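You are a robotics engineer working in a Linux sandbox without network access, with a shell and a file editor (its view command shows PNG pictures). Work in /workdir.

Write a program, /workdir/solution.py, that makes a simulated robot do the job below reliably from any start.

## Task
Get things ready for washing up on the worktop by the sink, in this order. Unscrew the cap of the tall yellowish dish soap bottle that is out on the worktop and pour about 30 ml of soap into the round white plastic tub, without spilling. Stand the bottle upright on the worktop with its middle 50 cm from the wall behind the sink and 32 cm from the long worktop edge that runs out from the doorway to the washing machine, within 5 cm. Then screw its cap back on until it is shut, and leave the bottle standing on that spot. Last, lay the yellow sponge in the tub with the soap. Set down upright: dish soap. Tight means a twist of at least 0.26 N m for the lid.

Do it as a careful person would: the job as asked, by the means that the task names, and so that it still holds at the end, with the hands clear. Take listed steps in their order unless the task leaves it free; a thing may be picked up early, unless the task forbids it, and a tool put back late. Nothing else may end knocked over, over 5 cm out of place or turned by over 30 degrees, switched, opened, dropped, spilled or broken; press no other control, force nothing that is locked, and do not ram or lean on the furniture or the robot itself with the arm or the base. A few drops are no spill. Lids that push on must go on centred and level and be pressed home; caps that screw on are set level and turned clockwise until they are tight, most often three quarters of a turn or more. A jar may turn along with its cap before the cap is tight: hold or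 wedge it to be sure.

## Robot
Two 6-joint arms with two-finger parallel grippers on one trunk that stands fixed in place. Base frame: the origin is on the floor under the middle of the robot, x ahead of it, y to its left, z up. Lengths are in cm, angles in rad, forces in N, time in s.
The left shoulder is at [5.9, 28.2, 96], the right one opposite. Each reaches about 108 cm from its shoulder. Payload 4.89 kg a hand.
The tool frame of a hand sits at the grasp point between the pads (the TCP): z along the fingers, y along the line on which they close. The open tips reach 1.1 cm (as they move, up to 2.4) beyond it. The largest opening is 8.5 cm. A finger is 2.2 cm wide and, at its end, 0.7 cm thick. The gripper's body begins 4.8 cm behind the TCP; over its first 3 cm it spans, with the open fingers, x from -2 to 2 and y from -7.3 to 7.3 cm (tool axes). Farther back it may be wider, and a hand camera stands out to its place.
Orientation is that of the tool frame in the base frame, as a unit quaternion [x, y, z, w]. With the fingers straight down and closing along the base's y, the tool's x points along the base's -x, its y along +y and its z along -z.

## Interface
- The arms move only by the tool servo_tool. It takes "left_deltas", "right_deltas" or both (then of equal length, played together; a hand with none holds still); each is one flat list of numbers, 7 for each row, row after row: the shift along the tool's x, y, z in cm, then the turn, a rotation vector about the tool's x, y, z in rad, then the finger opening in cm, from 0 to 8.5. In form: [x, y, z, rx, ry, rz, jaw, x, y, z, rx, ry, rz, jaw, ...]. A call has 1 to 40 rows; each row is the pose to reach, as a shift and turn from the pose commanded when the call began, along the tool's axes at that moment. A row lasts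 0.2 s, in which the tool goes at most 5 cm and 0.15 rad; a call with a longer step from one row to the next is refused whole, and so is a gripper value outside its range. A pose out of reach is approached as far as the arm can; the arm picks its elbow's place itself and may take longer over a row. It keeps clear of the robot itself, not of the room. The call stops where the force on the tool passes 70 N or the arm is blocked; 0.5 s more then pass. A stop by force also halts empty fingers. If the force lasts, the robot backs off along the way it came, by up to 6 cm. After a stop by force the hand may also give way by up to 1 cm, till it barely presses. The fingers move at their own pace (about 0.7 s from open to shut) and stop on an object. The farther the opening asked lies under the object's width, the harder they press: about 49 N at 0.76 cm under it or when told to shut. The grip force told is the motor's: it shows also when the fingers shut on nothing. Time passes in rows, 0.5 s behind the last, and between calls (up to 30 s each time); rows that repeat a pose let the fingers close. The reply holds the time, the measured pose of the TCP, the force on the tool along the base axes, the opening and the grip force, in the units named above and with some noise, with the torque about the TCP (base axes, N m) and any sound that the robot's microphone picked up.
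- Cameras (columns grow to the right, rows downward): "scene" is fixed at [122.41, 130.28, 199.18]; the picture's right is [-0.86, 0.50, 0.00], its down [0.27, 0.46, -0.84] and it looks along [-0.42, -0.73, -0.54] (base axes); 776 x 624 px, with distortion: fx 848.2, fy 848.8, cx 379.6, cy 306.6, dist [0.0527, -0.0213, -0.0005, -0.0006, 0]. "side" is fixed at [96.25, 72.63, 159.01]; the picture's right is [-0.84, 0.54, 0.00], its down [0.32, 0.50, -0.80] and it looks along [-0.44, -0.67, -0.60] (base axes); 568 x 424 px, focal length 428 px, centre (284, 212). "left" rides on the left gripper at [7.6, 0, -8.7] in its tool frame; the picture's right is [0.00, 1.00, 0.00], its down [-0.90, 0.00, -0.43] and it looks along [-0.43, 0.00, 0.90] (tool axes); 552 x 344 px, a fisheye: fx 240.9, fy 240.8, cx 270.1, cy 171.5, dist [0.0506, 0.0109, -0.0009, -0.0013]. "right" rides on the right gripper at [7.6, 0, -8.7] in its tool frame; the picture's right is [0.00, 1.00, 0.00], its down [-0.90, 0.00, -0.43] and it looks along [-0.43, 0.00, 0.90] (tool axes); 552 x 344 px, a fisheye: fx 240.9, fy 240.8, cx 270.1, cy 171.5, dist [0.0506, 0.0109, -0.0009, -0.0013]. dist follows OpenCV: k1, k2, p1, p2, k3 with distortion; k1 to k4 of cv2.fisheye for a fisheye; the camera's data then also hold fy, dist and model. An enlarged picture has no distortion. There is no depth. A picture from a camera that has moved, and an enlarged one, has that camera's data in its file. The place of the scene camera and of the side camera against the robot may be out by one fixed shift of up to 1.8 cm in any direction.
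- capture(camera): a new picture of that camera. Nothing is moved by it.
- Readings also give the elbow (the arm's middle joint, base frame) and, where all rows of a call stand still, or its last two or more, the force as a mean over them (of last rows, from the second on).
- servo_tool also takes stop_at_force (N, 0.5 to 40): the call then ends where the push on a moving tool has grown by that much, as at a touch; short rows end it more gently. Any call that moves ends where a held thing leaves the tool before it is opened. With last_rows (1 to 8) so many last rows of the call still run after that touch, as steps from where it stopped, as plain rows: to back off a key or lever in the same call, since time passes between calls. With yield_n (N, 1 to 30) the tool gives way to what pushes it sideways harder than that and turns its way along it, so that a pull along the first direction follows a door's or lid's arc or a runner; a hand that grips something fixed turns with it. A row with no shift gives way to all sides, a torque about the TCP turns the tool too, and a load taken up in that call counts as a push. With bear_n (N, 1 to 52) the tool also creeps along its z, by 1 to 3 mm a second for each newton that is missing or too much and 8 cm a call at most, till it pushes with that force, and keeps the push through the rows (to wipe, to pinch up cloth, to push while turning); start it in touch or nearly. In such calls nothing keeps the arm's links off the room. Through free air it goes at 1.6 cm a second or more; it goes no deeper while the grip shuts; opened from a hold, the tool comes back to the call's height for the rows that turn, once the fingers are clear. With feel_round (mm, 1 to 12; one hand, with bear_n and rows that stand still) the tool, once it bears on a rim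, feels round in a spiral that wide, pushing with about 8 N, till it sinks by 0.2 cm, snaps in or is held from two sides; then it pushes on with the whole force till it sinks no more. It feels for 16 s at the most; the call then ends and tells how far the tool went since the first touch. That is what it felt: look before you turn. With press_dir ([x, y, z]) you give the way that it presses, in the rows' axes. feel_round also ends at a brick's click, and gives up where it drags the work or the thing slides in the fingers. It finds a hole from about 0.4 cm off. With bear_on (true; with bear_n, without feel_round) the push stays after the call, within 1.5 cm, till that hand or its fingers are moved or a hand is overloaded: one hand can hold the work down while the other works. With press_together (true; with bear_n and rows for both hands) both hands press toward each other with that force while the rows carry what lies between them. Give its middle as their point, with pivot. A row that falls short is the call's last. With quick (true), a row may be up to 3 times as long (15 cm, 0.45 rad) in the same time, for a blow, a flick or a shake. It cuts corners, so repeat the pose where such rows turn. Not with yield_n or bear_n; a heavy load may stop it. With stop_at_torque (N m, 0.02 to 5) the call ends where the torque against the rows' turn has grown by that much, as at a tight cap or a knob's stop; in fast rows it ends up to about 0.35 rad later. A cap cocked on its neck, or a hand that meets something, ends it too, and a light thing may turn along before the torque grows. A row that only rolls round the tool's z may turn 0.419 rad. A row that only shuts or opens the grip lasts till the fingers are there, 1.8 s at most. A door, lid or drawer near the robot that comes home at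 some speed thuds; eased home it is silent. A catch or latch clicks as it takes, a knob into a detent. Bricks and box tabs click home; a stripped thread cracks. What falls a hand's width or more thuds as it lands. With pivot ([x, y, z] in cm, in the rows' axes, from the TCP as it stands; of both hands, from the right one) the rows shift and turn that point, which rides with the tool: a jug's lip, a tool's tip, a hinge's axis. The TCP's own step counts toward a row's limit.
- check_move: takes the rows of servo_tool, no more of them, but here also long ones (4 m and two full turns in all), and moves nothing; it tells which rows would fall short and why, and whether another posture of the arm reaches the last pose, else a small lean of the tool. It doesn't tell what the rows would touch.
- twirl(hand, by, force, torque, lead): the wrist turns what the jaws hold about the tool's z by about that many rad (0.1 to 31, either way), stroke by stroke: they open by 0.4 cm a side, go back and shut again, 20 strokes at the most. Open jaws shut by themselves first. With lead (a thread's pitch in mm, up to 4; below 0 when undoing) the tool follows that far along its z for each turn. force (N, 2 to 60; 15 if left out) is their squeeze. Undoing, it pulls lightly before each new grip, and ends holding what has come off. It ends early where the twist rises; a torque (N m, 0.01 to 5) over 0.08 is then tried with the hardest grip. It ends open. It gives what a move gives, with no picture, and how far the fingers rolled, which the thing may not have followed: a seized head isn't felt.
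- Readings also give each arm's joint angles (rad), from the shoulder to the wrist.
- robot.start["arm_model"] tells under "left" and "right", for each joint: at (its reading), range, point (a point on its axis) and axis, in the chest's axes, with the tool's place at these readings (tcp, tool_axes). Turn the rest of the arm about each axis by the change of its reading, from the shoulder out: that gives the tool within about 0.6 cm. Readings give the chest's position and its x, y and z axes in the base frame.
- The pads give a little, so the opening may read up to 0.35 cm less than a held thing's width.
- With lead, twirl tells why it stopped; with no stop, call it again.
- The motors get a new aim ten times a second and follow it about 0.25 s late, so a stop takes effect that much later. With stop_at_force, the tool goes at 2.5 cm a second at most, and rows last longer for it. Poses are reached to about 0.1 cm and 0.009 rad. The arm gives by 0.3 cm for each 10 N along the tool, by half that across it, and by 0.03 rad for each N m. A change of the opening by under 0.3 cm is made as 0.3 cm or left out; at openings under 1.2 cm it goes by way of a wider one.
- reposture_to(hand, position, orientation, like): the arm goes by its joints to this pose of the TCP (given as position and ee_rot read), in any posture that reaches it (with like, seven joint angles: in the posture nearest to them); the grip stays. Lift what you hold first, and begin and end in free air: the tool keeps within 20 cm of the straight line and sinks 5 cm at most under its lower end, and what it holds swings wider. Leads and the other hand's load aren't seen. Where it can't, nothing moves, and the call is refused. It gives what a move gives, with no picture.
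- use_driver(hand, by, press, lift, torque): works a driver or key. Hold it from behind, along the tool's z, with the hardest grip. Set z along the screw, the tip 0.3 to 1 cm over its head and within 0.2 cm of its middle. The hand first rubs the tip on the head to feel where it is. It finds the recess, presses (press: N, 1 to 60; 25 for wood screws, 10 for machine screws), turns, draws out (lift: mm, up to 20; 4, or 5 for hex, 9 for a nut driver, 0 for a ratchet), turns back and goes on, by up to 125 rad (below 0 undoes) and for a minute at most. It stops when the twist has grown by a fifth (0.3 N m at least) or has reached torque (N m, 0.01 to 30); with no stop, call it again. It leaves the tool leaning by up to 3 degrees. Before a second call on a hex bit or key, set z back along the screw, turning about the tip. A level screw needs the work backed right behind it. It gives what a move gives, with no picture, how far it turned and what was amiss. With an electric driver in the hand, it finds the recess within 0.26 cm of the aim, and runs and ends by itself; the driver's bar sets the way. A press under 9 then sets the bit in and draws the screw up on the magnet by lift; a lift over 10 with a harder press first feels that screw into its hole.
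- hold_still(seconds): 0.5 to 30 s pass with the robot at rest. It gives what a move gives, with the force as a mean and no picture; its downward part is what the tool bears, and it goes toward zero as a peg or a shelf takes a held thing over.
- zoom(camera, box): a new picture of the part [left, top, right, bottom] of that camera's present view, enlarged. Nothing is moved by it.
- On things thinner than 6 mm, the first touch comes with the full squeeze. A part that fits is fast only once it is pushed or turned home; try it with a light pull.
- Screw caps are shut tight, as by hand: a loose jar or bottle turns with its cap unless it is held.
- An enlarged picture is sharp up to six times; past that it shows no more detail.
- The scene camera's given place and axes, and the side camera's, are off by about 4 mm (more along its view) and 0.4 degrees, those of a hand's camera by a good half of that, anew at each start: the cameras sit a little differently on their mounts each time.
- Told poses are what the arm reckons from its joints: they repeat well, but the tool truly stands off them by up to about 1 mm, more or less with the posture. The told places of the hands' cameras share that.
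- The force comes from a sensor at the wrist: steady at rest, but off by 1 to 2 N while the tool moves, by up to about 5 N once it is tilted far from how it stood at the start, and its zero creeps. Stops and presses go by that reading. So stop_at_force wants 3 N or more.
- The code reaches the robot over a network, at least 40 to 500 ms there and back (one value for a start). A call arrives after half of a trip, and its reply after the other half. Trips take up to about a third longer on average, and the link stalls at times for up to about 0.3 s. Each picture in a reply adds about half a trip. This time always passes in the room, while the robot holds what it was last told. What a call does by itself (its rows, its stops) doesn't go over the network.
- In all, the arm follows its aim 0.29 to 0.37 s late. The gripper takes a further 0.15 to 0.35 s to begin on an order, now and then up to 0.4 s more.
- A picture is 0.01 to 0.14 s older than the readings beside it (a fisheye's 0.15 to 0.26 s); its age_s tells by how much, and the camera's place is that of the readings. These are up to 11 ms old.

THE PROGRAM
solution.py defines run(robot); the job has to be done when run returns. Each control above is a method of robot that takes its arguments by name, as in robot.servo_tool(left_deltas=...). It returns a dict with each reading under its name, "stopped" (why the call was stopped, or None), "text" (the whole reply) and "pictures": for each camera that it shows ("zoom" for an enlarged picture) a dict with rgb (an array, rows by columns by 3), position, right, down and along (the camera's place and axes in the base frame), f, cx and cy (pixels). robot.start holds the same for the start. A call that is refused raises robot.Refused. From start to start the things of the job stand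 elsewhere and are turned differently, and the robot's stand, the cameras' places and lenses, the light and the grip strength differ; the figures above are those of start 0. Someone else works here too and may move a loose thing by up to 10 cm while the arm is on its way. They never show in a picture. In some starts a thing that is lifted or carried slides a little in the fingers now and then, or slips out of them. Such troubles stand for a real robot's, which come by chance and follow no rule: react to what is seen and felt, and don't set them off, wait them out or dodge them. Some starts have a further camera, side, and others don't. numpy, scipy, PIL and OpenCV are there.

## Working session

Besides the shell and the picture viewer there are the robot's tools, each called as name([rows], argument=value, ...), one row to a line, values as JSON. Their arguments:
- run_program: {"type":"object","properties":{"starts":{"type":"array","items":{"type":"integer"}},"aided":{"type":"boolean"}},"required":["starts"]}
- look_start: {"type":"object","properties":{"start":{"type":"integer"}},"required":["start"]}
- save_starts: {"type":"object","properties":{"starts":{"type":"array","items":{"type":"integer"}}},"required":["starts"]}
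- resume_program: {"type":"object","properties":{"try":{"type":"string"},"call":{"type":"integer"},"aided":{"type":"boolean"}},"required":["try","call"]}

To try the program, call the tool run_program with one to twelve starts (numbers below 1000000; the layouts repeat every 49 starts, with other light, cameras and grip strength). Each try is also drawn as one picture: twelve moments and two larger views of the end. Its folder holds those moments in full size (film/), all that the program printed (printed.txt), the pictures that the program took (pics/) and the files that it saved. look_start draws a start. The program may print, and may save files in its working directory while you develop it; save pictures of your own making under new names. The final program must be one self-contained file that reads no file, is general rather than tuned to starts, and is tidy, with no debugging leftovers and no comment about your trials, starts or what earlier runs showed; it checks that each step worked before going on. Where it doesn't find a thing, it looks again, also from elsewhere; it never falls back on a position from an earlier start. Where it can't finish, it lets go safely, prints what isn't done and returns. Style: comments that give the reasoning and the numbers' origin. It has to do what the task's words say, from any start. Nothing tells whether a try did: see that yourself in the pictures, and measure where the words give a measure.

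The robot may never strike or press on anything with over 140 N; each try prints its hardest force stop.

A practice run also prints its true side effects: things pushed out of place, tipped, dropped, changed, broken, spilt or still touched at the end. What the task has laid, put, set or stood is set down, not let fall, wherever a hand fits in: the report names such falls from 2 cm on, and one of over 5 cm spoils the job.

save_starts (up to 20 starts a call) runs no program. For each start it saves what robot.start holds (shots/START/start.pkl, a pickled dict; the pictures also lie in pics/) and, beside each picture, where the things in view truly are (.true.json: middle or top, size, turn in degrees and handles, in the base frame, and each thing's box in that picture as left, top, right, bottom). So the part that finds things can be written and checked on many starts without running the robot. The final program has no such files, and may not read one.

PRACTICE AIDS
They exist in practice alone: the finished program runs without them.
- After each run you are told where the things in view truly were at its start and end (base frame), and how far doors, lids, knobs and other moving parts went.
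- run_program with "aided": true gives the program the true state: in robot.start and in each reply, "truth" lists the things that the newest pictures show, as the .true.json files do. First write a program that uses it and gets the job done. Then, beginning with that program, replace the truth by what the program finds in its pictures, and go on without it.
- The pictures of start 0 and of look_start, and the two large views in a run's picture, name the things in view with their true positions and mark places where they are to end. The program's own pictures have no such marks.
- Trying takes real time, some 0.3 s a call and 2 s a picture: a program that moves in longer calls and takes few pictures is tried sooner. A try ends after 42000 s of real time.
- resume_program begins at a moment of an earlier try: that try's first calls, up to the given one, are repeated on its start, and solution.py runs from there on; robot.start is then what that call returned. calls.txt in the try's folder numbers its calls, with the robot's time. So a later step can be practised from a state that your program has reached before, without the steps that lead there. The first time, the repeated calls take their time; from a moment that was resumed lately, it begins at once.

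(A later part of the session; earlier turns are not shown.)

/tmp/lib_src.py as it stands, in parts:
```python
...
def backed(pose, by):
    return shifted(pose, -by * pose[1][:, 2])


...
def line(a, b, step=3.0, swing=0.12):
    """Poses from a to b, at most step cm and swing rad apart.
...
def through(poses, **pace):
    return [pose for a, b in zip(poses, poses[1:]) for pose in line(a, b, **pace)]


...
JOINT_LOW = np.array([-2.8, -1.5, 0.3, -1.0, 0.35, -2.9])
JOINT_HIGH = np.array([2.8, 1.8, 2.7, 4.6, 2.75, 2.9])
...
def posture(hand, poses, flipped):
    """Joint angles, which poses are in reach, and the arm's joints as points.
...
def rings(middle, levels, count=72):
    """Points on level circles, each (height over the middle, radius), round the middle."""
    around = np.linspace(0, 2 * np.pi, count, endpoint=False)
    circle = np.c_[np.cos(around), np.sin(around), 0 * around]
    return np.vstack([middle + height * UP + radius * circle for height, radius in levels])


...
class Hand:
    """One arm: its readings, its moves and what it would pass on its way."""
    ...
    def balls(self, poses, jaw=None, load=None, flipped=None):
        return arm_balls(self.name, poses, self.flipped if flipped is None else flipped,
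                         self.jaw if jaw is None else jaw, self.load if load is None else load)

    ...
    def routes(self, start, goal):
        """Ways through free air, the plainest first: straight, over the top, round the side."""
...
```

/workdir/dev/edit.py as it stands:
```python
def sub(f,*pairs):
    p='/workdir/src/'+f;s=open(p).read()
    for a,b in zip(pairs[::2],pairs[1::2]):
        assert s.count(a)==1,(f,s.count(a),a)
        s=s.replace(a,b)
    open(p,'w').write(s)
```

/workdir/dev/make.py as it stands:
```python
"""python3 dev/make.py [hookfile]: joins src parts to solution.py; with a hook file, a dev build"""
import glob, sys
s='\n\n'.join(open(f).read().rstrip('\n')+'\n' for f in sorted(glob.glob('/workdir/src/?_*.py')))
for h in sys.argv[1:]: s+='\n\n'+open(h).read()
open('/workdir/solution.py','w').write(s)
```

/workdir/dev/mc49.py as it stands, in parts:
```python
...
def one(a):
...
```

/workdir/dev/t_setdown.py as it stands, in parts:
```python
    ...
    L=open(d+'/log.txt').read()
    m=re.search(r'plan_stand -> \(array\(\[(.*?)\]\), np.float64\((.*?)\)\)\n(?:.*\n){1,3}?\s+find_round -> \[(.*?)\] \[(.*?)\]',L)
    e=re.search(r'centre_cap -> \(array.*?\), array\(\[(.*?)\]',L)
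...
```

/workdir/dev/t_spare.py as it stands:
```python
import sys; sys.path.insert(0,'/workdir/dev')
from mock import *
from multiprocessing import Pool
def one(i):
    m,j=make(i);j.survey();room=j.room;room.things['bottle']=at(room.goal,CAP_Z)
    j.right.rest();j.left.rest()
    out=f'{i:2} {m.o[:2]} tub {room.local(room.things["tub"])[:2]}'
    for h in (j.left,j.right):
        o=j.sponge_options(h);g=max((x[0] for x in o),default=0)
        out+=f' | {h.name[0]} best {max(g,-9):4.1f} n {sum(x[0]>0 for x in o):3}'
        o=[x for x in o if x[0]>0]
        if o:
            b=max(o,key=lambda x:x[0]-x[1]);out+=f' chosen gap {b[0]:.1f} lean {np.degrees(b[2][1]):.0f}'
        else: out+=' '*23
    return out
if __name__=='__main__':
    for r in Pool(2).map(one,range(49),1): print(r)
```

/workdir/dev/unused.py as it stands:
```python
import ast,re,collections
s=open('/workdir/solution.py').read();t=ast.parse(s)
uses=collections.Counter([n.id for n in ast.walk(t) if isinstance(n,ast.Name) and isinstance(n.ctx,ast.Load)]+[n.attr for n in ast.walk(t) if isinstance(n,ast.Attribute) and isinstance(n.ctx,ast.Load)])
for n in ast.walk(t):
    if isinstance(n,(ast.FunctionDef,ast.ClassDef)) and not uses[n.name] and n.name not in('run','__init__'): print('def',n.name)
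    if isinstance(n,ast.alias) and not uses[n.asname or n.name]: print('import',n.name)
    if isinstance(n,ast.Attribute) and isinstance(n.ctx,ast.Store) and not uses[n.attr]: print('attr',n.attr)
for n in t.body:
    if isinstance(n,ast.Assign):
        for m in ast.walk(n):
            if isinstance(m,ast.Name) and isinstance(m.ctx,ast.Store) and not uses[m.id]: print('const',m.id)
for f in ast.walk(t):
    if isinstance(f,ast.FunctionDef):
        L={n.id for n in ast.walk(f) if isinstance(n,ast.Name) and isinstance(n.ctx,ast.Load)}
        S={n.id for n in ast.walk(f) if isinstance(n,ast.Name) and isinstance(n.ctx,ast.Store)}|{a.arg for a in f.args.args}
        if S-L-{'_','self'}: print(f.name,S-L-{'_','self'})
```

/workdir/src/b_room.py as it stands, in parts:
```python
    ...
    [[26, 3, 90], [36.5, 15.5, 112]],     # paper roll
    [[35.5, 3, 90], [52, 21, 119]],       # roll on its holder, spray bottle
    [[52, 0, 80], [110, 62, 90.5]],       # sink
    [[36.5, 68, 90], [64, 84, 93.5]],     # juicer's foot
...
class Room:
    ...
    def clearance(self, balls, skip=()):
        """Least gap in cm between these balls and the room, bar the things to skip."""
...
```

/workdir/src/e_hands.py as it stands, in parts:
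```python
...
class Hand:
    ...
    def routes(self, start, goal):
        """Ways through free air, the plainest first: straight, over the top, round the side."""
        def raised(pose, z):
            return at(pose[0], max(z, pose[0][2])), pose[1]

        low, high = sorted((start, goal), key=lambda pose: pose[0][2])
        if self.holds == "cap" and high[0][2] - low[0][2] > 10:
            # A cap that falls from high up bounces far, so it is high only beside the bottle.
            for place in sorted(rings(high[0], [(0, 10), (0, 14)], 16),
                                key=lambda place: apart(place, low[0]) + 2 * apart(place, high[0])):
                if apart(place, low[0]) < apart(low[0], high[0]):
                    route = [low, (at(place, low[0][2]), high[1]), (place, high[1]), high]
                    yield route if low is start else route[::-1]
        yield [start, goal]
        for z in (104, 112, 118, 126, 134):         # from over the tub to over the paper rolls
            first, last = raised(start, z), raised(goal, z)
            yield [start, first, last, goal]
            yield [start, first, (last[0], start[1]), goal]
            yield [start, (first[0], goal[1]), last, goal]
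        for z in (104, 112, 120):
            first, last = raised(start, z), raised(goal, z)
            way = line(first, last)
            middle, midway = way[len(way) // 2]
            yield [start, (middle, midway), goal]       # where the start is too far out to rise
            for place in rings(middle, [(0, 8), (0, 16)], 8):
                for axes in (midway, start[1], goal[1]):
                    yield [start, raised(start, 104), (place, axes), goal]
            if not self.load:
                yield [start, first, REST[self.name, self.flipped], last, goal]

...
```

View /tmp/rolls2.png

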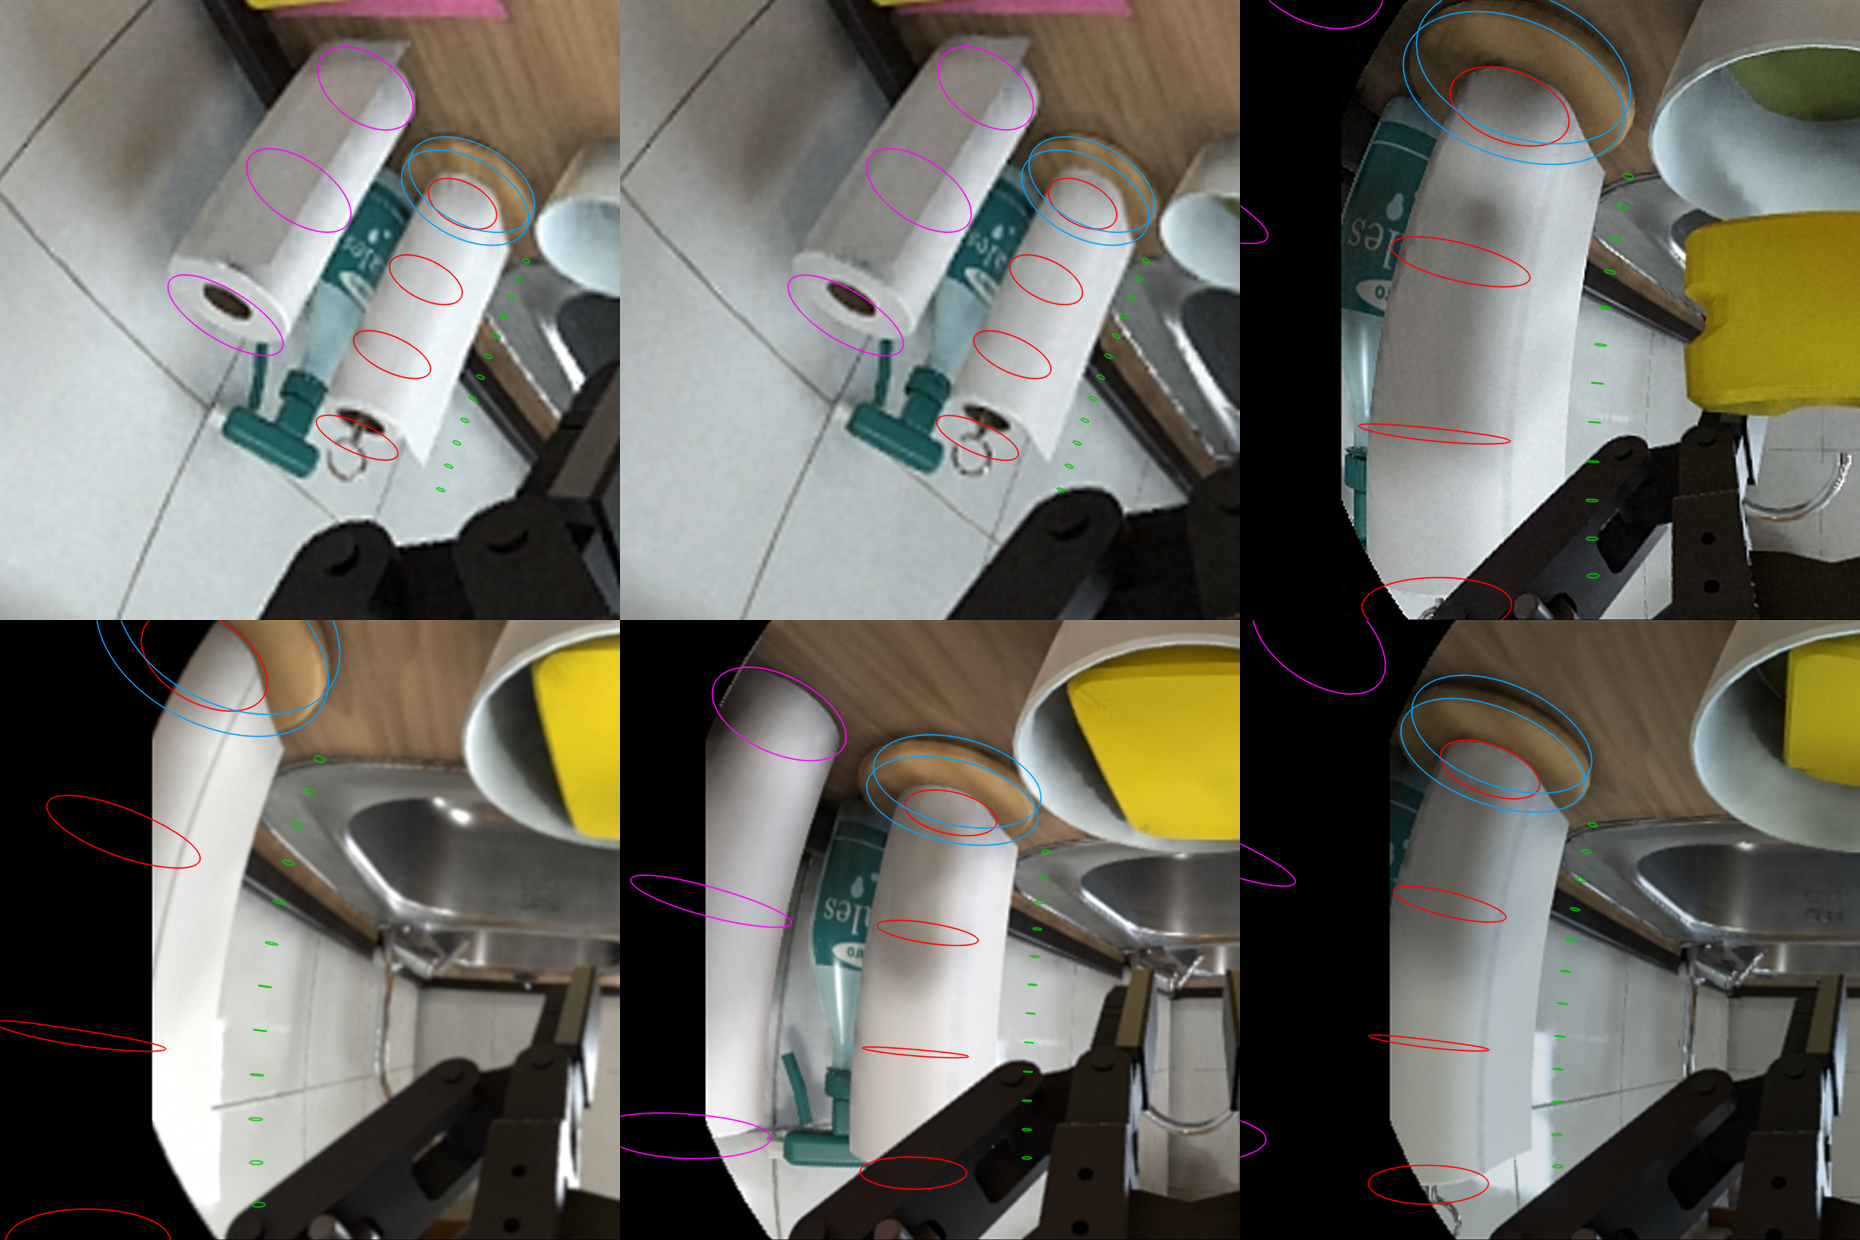

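View /tmp/rolls.png

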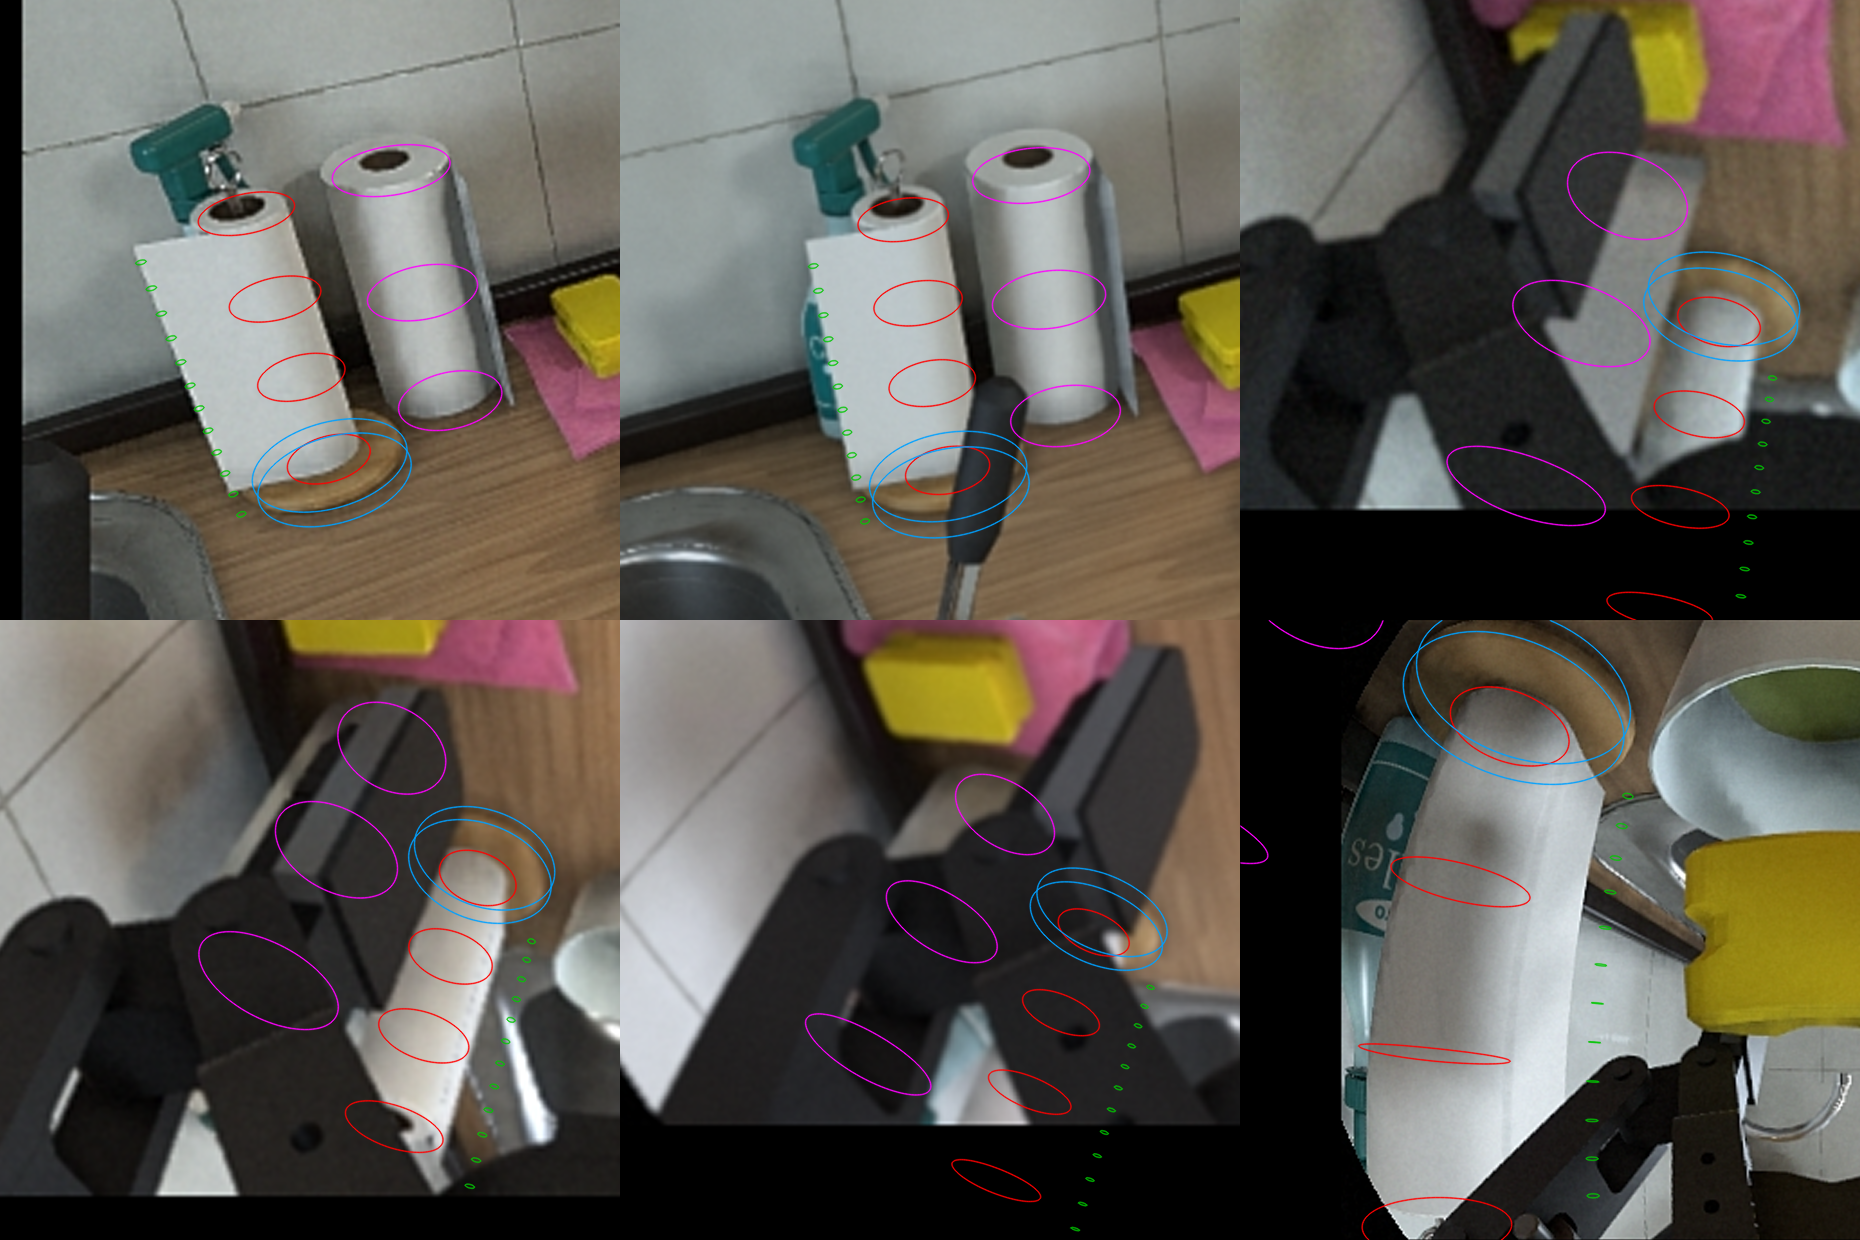

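```bash
cd /workdir; python3 - <<'E'
import sys; sys.path.insert(0,'dev')
from edit import sub
sub('b_room.py',
'''    [[35.5, 3, 90], [52, 21, 119]],       # roll on its holder, spray bottle
''',
'''    [[35.5, 3, 90], [52, 18, 119]],       # roll on its holder, spray bottle
    [[36, 8, 90], [48.5, 20.5, 92]],      # the holder's foot
''')
E
cat > /tmp/d48.py <<'E'
import sys; sys.path.insert(0,'/workdir/dev')
import mc49; from mc49 import *
_t=Hand.travel
def t(s,goal,step=3.):
    try: return _t(s,goal,step)
    except Trouble:
        st=s.pose;print('start',st[0],st[1][:,2],'goal',goal[0],goal[1][:,2],s.clearance([st]),s.clearance([goal]),posture(s.name,[st,goal],False)[0])
        for r in s.routes(st,goal):
            P=through(r);b,ok=s.balls(P);print(round(s.clearance(P),1),''.join('.X'[not k] for k in ok),round(s.job.room.clearance(b),1))
        raise
Hand.travel=t
print(one((int(sys.argv[1]),int(sys.argv[2]))))
E
export OMP_NUM_THREADS=1; python3 /tmp/d48.py 48 6 | head -60 & python3 dev/t_limit.py 40 48 > /tmp/lim.txt; wait; sed 's/np.float64//g' /tmp/lim.txt | grep -v "right tub"
```

```text
start [ 70.16 -33.07  97.5 ] [-0.02 -0.64 -0.77] goal [ 89.78  -9.07 105.7 ] [ 0.63 -0.12 -0.77] 2.006097375448386 4.0 [[ 0.59  1.13  0.49  2.05  1.   -0.88]
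 [ 0.45  1.    0.6   2.28  1.73  0.2 ]]
-1.6 ................. -1.6
-100.0 ...X.................. -1.6
-100.0 ...X....XXXXXXXXXXXXXXX............. -1.9
-1.6 ................................. -1.6
-100.0 ...XXXXXXXX................ -1.6
-100.0 ...XXXXXXXXXXXXXXXXXXXXXXXXX........... -1.8
-100.0 .............XXXXXXXXX............. -1.6
-100.0 ...XXXXXXXXXXXXXXX....XXXXXXX.... 1.5
-100.0 ...XXXXXXXXXXXXXXXXXXXXXXXXXXXXX.......... 1.0
-100.0 ...........XXXXXXXXXXXXXXXXXXXXXXX.... 1.5
-100.0 ...XXXXXXXXXXXXXXXXXXXXXXXXXXXXXXXXX..... -1.3
-100.0 ...XXXXXXXXXXXXXXXXXXXXXXXXXXXXXXXXXX......... -1.3
-100.0 .........XXXXXXXXXXXXXXXXXXXXXXXXXXXX..... -1.3
-100.0 ....XXXXXXXXXXXXXXXXXXXXXXXXXXXXXXXXXXXXXXXX..... -4.8
-100.0 ....XXXXXXXXXXXXXXXXXXXXXXXXXXXXXXXXXXXXXXX....... -4.8
-100.0 ........XXXXXXXXXXXXXXXXXXXXXXXXXXXXXXXXXX..... -4.8
-1.7 ................. -1.7
-100.0 ...X.......XXXXXX...... -2.7
-100.0 ...XXXXXXXXXXXXXXXXXXX.......... -2.5
-100.0 ...X............XXXXXXX.... -2.7
-100.0 ...X.................... -1.5
-100.0 ...XXXXXXXXXXXXXXXXX............. -0.6
-100.0 ...X.................... -2.1
-100.0 ...X................... 0.7
-100.0 ...X............................ 0.4
-100.0 ...X...................... 0.2
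-100.0 ...X.................. 2.0
-100.0 ...X........................... 1.9
-100.0 ...X......................... 1.9
-100.0 ...X................... 2.0
-100.0 ...X........................ 2.0
-100.0 ...X........................... 2.0
-100.0 ...X.................... -1.2
-100.0 ...X...................... -0.3
-100.0 ...X............................ -1.3
-100.0 ...X........X.......... -2.7
-100.0 ...XXXXXXXXXXXXX........... -2.7
-100.0 ...X............XXXXXXXXX...... -2.7
-100.0 ...X..XXXXXXXXXX..... -2.7
-100.0 ...XXXXXXXXXXXXXXXXXX......... -2.7
-100.0 ...X.........XXXXXXXXXXXX.... -2.7
-100.0 ...XXXXXXXXXXXXXXXXXXXX... -2.7
-100.0 ...XXXXXXXXXXXXXXXXXXXXXXXXX....... -2.7
-100.0 ...X......XXXXXXXXXXXXXXX... -2.7
-100.0 ...X........................ -1.7
-100.0 ...XXXXXXXXXXXXXXXXXXXXXXX........... -1.4
-100.0 ...X................... -2.1
-100.0 ...X....................... 0.4
-100.0 ...X................................ -2.2
-100.0 ...X...................... 1.5
-100.0 ...X...................... 2.0
-100.0 ...X............................. 2.0
-100.0 ...X........................... 2.0
-100.0 ...X...................... 2.0
-100.0 ...X........................ 2.0
-100.0 ...X.............................. 2.0
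-100.0 ...X........................ -0.6
-100.0 ...X.................. -0.5
== layout 40 [ 53. -45.   0.] [15.5 33.7 97. ]
    left tub 30 -125 ((2.5), 9)
    left tub 30 -120 ((3.2), 9)
    left tub 30 -115 ((4.0), 9)
    left tub 30 -110 ((4.0), 9)
    left tub 30 -105 ((4.0), 9)
left take 40 -90 ((0.7), (1.8), 'pose', 2, 'fi', 'fix', 3, array([ 22.5,  14.3, 103.3]))
    left tub 40 -120 ((1.9), 9)
    left tub 40 -115 ((3.0), 9)
    left tub 40 -110 ((4.0), 9)
    left tub 40 -105 ((4.0), 9)
    left tub 40 -100 ((4.0), 9)
left take 50 -90 ((-0.2), (1.8), 'pose', 2, 'fi', 'fix', 3, array([ 22.5,  14.8, 102.8]))
    left tub 50 -110 ((2.1), 9)
    left tub 50 -105 ((3.3), 9)
    left tub 50 -100 ((4.0), 9)
    left tub 50 -95 ((4.0), 9)
    left tub 50 -90 ((4.0), 9)
left take 60 -90 ((-2.5), (1.8), 'pose', 2, 'fi', 'fix', 3, array([ 22.5,  15.2, 102.2]))
    left tub 60 -105 ((1.8), 9)
    left tub 60 -100 ((3.7), 9)
    left tub 60 -95 ((4.0), 9)
    left tub 60 -90 ((4.0), 9)
    left tub 60 -85 ((4.0), 9)
right take 30 90 ((-5.0), (-5.0), 'pose', 0, 'k1', 'fix', 0, array([  3.8, -11.4, 117.6]))
right take 30 -90 ((1.7), (1.7), 'pose', 2, 'kn', 'fix', 3, array([ 21.9,  15.3, 106.6]))
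right take 40 90 ((-5.0), (-5.0), 'pose', 0, 'k1', 'fix', 0, array([  3.5, -14.4, 116.2]))
right take 40 -90 ((0.7), (1.8), 'pose', 2, 'fi', 'fix', 3, array([ 22.5,  14.3, 103.3]))
right take 50 90 ((-5.0), (-5.0), 'pose', 0, 'k1', 'fix', 0, array([  5.2, -13. , 114.4]))
right take 50 -90 ((-0.2), (1.8), 'pose', 2, 'fi', 'fix', 3, array([ 22.5,  14.8, 102.8]))
right take 60 90 ((-5.0), (-5.0), 'pose', 0, 'k1', 'fix', 0, array([  7.7, -11.4, 112.5]))
right take 60 -90 ((-2.5), (1.8), 'pose', 2, 'fi', 'fix', 3, array([ 22.5,  15.2, 102.2]))
== layout 48 [ 53. -45.   0.] [37.6 35.9 97. ]
left take 40 -90 ((1.8), (1.8), 'pose', 2, 'fi', 'fix', 3, array([ 22.5,  14.3, 103.3]))
    left tub 40 -21 ((0.7), 9)
    left tub 40 -16 ((1.4), 9)
    left tub 40 -11 ((2.2), 9)
    left tub 40 -6 ((2.1), 9)
    left tub 40 -1 reach ....X
left take 50 -90 ((1.8), (1.8), 'pose', 2, 'fi', 'fix', 3, array([ 22.5,  14.8, 102.8]))
    left tub 50 -1 ((3.2), 9)
    left tub 50 4 ((3.3), 9)
    left tub 50 9 ((3.6), (8.6), 'pose', 4, 'kn', 'fix', 4, array([ 35.1,  29. , 105.6]))
    left tub 50 14 reach ....X
    left tub 50 19 reach ...XX
left take 60 -90 ((-0.2), (1.8), 'pose', 2, 'fi', 'fix', 3, array([ 22.5,  15.2, 102.2]))
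    left tub 60 4 ((3.6), 9)
    left tub 60 9 ((3.9), (8.6), 'pose', 4, 'kn', 'fix', 4, array([ 34.4,  28.9, 104.5]))
    left tub 60 14 ((4.0), (8.0), 'pose', 4, 'kn', 'fix', 4, array([ 34.9,  28.4, 104.5]))
    left tub 60 19 reach ....X
    left tub 60 24 reach ...XX
right take 30 90 ((-5.0), (-5.0), 'pose', 0, 'k1', 'fix', 0, array([  3.8, -11.4, 117.6]))
right take 30 -90 ((1.7), (1.7), 'pose', 2, 'kn', 'fix', 3, array([ 21.9,  15.3, 106.6]))
right take 40 90 ((-5.0), (-5.0), 'pose', 0, 'k1', 'fix', 0, array([  3.5, -14.4, 116.2]))
right take 40 -90 ((1.8), (1.8), 'pose', 2, 'fi', 'fix', 3, array([ 22.5,  14.3, 103.3]))
right take 50 90 ((-5.0), (-5.0), 'pose', 0, 'k1', 'fix', 0, array([  5.2, -13. , 114.4]))
right take 50 -90 ((1.8), (1.8), 'pose', 2, 'fi', 'fix', 3, array([ 22.5,  14.8, 102.8]))
right take 60 90 ((-5.0), (-5.0), 'pose', 0, 'k1', 'fix', 0, array([  7.7, -11.4, 112.5]))
right take 60 -90 ((-0.2), (1.8), 'pose', 2, 'fi', 'fix', 3, array([ 22.5,  15.2, 102.2]))
```

```bash
cd /workdir; python3 - <<'E'
import sys; sys.path.insert(0,'dev')
from edit import sub
sub('e_hands.py',
'''        for z in (104, 112, 120):
            first, last = raised(start, z), raised(goal, z)
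            way = line(first, last)
            middle, midway = way[len(way) // 2]
            yield [start, (middle, midway), goal]       # where the start is too far out to rise
            for place in rings(middle, [(0, 8), (0, 16)], 8):
                for axes in (midway, start[1], goal[1]):
                    yield [start, raised(start, 104), (place, axes), goal]
            if not self.load:
''',
'''        # A hand that is too far out to rise straight up can still draw back.
        for leave, z in product((raised(start, 104), backed(start, 4)), (104, 112, 120)):
            first, last = raised(start, z), raised(goal, z)
            way = line(first, last)
            middle, midway = way[len(way) // 2]
            yield [start, (middle, midway), goal]
            for place in rings(middle, [(0, 8), (0, 16)], 8):
                for axes in (midway, start[1], goal[1]):
                    yield [start, leave, (place, axes), goal]
            if not self.load:
''')
E
export OMP_NUM_THREADS=1; python3 /tmp/d48.py 48 6 | head -5; python3 dev/t_spare.py | grep -E "^(10|11|15|20|22|23|40|42|44|45|48) "; time python3 dev/mc49.py 12 42 11 20 23 45 40 48 10
```

```text
(48, 6, 'l', 0, np.float64(-0.0), ['lay_sponge', 'pick_sponge'], 3.5, '')
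10 [ 48. -40.] tub [37.1 30. ] | l best  1.8 n  45 chosen gap 1.7 lean 30 | r best  1.8 n  21 chosen gap 1.8 lean 50
11 [ 48. -35.] tub [46.1 44.9] | l best  1.7 n   7 chosen gap 1.7 lean 40 | r best  0.0 n   0                       
15 [ 43. -40.] tub [34.2 30.6] | l best  1.8 n  96 chosen gap 1.7 lean 10 | r best  0.7 n  10 chosen gap 0.7 lean 50
20 [ 48. -35.] tub [39.7 30. ] | l best  1.8 n  29 chosen gap 1.7 lean 30 | r best  0.0 n   0                       
22 [ 48. -40.] tub [37.9 35.5] | l best  1.8 n  46 chosen gap 1.4 lean 20 | r best  1.8 n  17 chosen gap 1.8 lean 50
23 [ 38. -50.] tub [47.2 27.1] | l best -5.0 n   0                        | r best  1.8 n  18 chosen gap 1.8 lean 40
40 [ 53. -45.] tub [15.5 33.7] | l best  0.7 n  35 chosen gap 0.7 lean 40 | r best  1.7 n  85 chosen gap 1.7 lean 30
42 [ 43. -40.] tub [42.4 29.3] | l best  1.8 n   9 chosen gap 1.8 lean 40 | r best  0.7 n   6 chosen gap 0.7 lean 50
44 [ 48. -40.] tub [36.3 32. ] | l best  1.8 n  48 chosen gap 1.7 lean 30 | r best  1.8 n  21 chosen gap 1.8 lean 50
45 [ 48. -40.] tub [42.7 33.6] | l best  1.4 n   3 chosen gap 1.4 lean 50 | r best  1.8 n  14 chosen gap 1.8 lean 50
48 [ 53. -45.] tub [37.6 35.9] | l best  1.8 n  12 chosen gap 1.8 lean 40 | r best  1.8 n  58 chosen gap 1.7 lean 30
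fails 1 of 96
42 hands llllllllllll carries [1, 1, 1, 1, 1, 1, 1, 1, 1, 1, 1, 1] gap -0.0
11 hands llllllllllll carries [1, 1, 1, 1, 1, 1, 1, 1, 1, 1, 1, 1] gap -0.0
20 hands llllllllllll carries [1, 1, 1, 1, 1, 1, 1, 1, 1, 1, 1, 1] gap -0.0
23 hands rrrrrrrrrrrr carries [1, 1, 1, 1, 1, 1, 1, 1, 1, 1, 1, 1] gap -0.0
45 hands lrlrllllrlll carries [1, 1, 1, 1, 1, 1, 1, 1, 1, 1, 1, 1] gap -0.0
40 hands rrlrrrrrrr-r carries [1, 1, 1, 1, 1, 1, 1, 1, 1, 1, 1, 1] gap -0.0
48 hands rlllllllllll carries [0, 0, 0, 0, 0, 0, 0, 0, 0, 0, 0, 0] gap -0.0
10 hands llllllllllll carries [1, 1, 1, 1, 1, 1, 1, 1, 1, 1, 1, 1] gap -0.0
40 10  1 5.1 ['shut', 'seat_cap', 'travel'] 4.1 AssertionError('reach')['shut', 'let_go', 'move', 'play', 'call', 'servo_tool']
real	5m43.595s
user	11m13.717s
sys	0m0.858s
```

```bash
cd /workdir; cat > /tmp/d40.py <<'E'
import sys; sys.path.insert(0,'/workdir/dev')
import mc49; from mc49 import *
_p=Hand.play
def p(s,poses,**k):
    j,ok,_=posture(s.name,poses,s.flipped)
    if not ok.all(): print(s.name,s.flipped,poses[0][0],poses[-1][0]);print(j);print(JOINT_LOW,JOINT_HIGH)
    return _p(s,poses,**k)
Hand.play=p
print(one((int(sys.argv[1]),int(sys.argv[2]))))
E
export OMP_NUM_THREADS=1; python3 /tmp/d40.py 40 10; diff -r dev/bak/src_045 src
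```

```text
left False [ 85.42   6.28 114.19] [ 84.57   7.72 118.77]
[[ 0.2   0.85  0.45  1.54  1.31 -0.81]
 [ 0.19  0.85  0.4   1.49  1.31 -0.82]
 [ 0.18  0.86  0.34  1.43  1.31 -0.83]
 [ 0.18  0.87  0.29  1.39  1.31 -0.83]]
[-2.8  -1.5   0.3  -1.    0.35 -2.9 ] [2.8  1.8  2.7  4.6  2.75 2.9 ]
(40, 10, '', 1, np.float64(5.1), ['shut', 'seat_cap', 'travel'], 4.9, "AssertionError('reach')['shut', 'let_go', 'move', 'p', 'play', 'call', 'servo_tool']")
diff -r dev/bak/src_045/b_room.py src/b_room.py
12c12,13
<     [[35.5, 3, 90], [52, 21, 119]],       # roll on its holder, spray bottle
---
>     [[35.5, 3, 90], [52, 18, 119]],       # roll on its holder, spray bottle
>     [[36, 8, 90], [48.5, 20.5, 92]],      # the holder's foot
diff -r dev/bak/src_045/e_hands.py src/e_hands.py
119c119,120
<         for z in (104, 112, 120):
---
>         # A hand that is too far out to rise straight up can still draw back.
>         for leave, z in product((raised(start, 104), backed(start, 4)), (104, 112, 120)):
123c124
<             yield [start, (middle, midway), goal]       # where the start is too far out to rise
---
>             yield [start, (middle, midway), goal]
126c127
<                     yield [start, raised(start, 104), (place, axes), goal]
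---
>                     yield [start, leave, (place, axes), goal]
diff -r dev/bak/src_045/j_sponge.py src/j_sponge.py
11c11,12
<         return hand.clearance(poses, [name], load=(), jaw=OPEN if name == "sponge" else SPONGE_OPEN)
---
>         jaw = OPEN if name == "sponge" else SPONGE_OPEN
>         return hand.clearance(poses, [name], jaw=jaw, load=(), flipped=False)
20,21c21,22
<     def plan_sponge(self, hand):
<         """The azimuth and the lean for taking the sponge by its long sides."""
---
>     def sponge_options(self, hand):
>         """Options of (azimuth, lean) for taking the sponge by its long sides to the tub."""
29c30,33
<         return best_of(options, "move the sponge")
---
>         return options
> 
>     def plan_sponge(self, hand):
>         return best_of(self.sponge_options(hand), "move the sponge")
32,41c36,50
<         """The left hand, which is the farther from the door frame, unless it can't reach."""
<         try:
<             self.plan_sponge(self.left)
<         except Trouble:
<             self.left.rest()
<             if self.right.flipped:
<                 self.right.change_wrist(flipped=False)
<             return self.right
<         self.right.rest()
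<         return self.left
---
>         """The left hand, which is the farther from the door frame, unless it is short of room
>         and the right has more. A closer look may shift a thing by a few mm, so under 1 cm is
>         short."""
>         def spare(hand):
>             return max((gap for gap, _, _ in self.sponge_options(hand)), default=0)
> 
>         left, right = self.left, self.right
>         right.rest()
>         if spare(left) < 1:
>             left.rest()
>             if spare(right) > spare(left):
>                 if right.flipped:
>                     right.change_wrist(flipped=False)
>                 return right
>         return left
```

```bash
cd /workdir; export OMP_NUM_THREADS=1; L=$(python3 -c "print(*[i for i in range(49) if i not in (42,11,20,23,45,40,48,10)])"); time timeout 570 python3 dev/mc49.py 3 $L
```

```text
fails 2 of 123
0 hands lll carries [1, 1, 1] gap -0.0
1 hands lll carries [1, 0, 1] gap -0.0
2 hands lll carries [1, 1, 1] gap -0.0
3 hands lll carries [1, 1, 1] gap -0.0
4 hands lll carries [1, 1, 1] gap -0.0
5 hands lll carries [1, 1, 1] gap -0.0
6 hands lll carries [0, 0, 0] gap -0.0
7 hands lll carries [1, 1, 1] gap -0.0
8 hands lll carries [1, 1, 1] gap -0.0
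9 hands lll carries [0, 0, 0] gap -0.0
12 hands lll carries [1, 1, 1] gap -0.0
13 hands -ll carries [1, 1, 1] gap -0.0
14 hands lll carries [1, 1, 1] gap -0.0
15 hands lll carries [0, 0, 0] gap -0.0
16 hands lll carries [1, 1, 1] gap -0.0
17 hands lll carries [1, 1, 1] gap -0.0
18 hands lll carries [0, 0, 0] gap -0.0
19 hands lll carries [1, 1, 1] gap -0.0
21 hands lll carries [1, 1, 1] gap -0.0
22 hands lll carries [1, 1, 1] gap -0.0
24 hands lll carries [1, 1, 1] gap -0.0
25 hands lll carries [1, 1, 1] gap -0.0
26 hands lll carries [0, 0, 0] gap -0.0
27 hands lll carries [1, 1, 1] gap -0.0
28 hands lll carries [1, 1, 1] gap -0.0
29 hands lll carries [1, 1, 1] gap -0.0
30 hands -ll carries [1, 1, 1] gap -0.0
31 hands lll carries [1, 1, 1] gap -0.0
32 hands lll carries [1, 1, 1] gap -0.0
33 hands lll carries [1, 1, 1] gap -0.0
34 hands lll carries [1, 1, 1] gap -0.0
35 hands lll carries [1, 1, 1] gap -0.0
36 hands lll carries [0, 0, 0] gap -0.0
37 hands lll carries [1, 1, 1] gap -0.0
38 hands lll carries [1, 1, 1] gap -0.0
39 hands lll carries [1, 1, 1] gap -0.0
41 hands lll carries [1, 1, 1] gap -0.0
43 hands lll carries [0, 0, 0] gap -0.0
44 hands lll carries [1, 1, 1] gap -0.0
46 hands lll carries [1, 1, 1] gap -0.0
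47 hands lll carries [1, 1, 1] gap -0.0
13 0  1 6.2 ['shut', 'seat_cap', 'travel'] 4.8 AssertionError('reach')['shut', 'let_go', 'move', 'play', 'call', 'servo_tool']
30 0  1 2.5 ['shut', 'seat_cap', 'travel'] 5.4 AssertionError('reach')['shut', 'let_go', 'move', 'play', 'call', 'servo_tool']
real	7m43.714s
user	15m11.453s
sys	0m1.082s
```

```bash
cd /workdir; python3 dev/make.py; python3 dev/unused.py; awk 'length>100{print FILENAME": "FNR}' solution.py; python3 -c "import ast;ast.parse(open('solution.py').read());print('ok')"; grep -nE "open\(|pickle|truth|log\(" solution.py; cp solution.py dev/bak/solution_046.py; rm -rf dev/bak/src_046; cp -r src dev/bak/src_046; md5sum solution.py; wc -l solution.py
```

```text
ok
317:        light, wood = np.log(rgb[..., 0]), rgb[..., 0] > 1.15 * rgb[..., 2]
470:    colour = np.log(view.rgb)
500:    red, green, blue = np.moveaxis(np.log(inner / outer), -1, 0)
644:    light = cv2.GaussianBlur(np.log(view.rgb).mean(axis=-1), (0, 0), 1.5)
1d94e866900cd51bd905bc8070f5300b  solution.py
1793 solution.py
```

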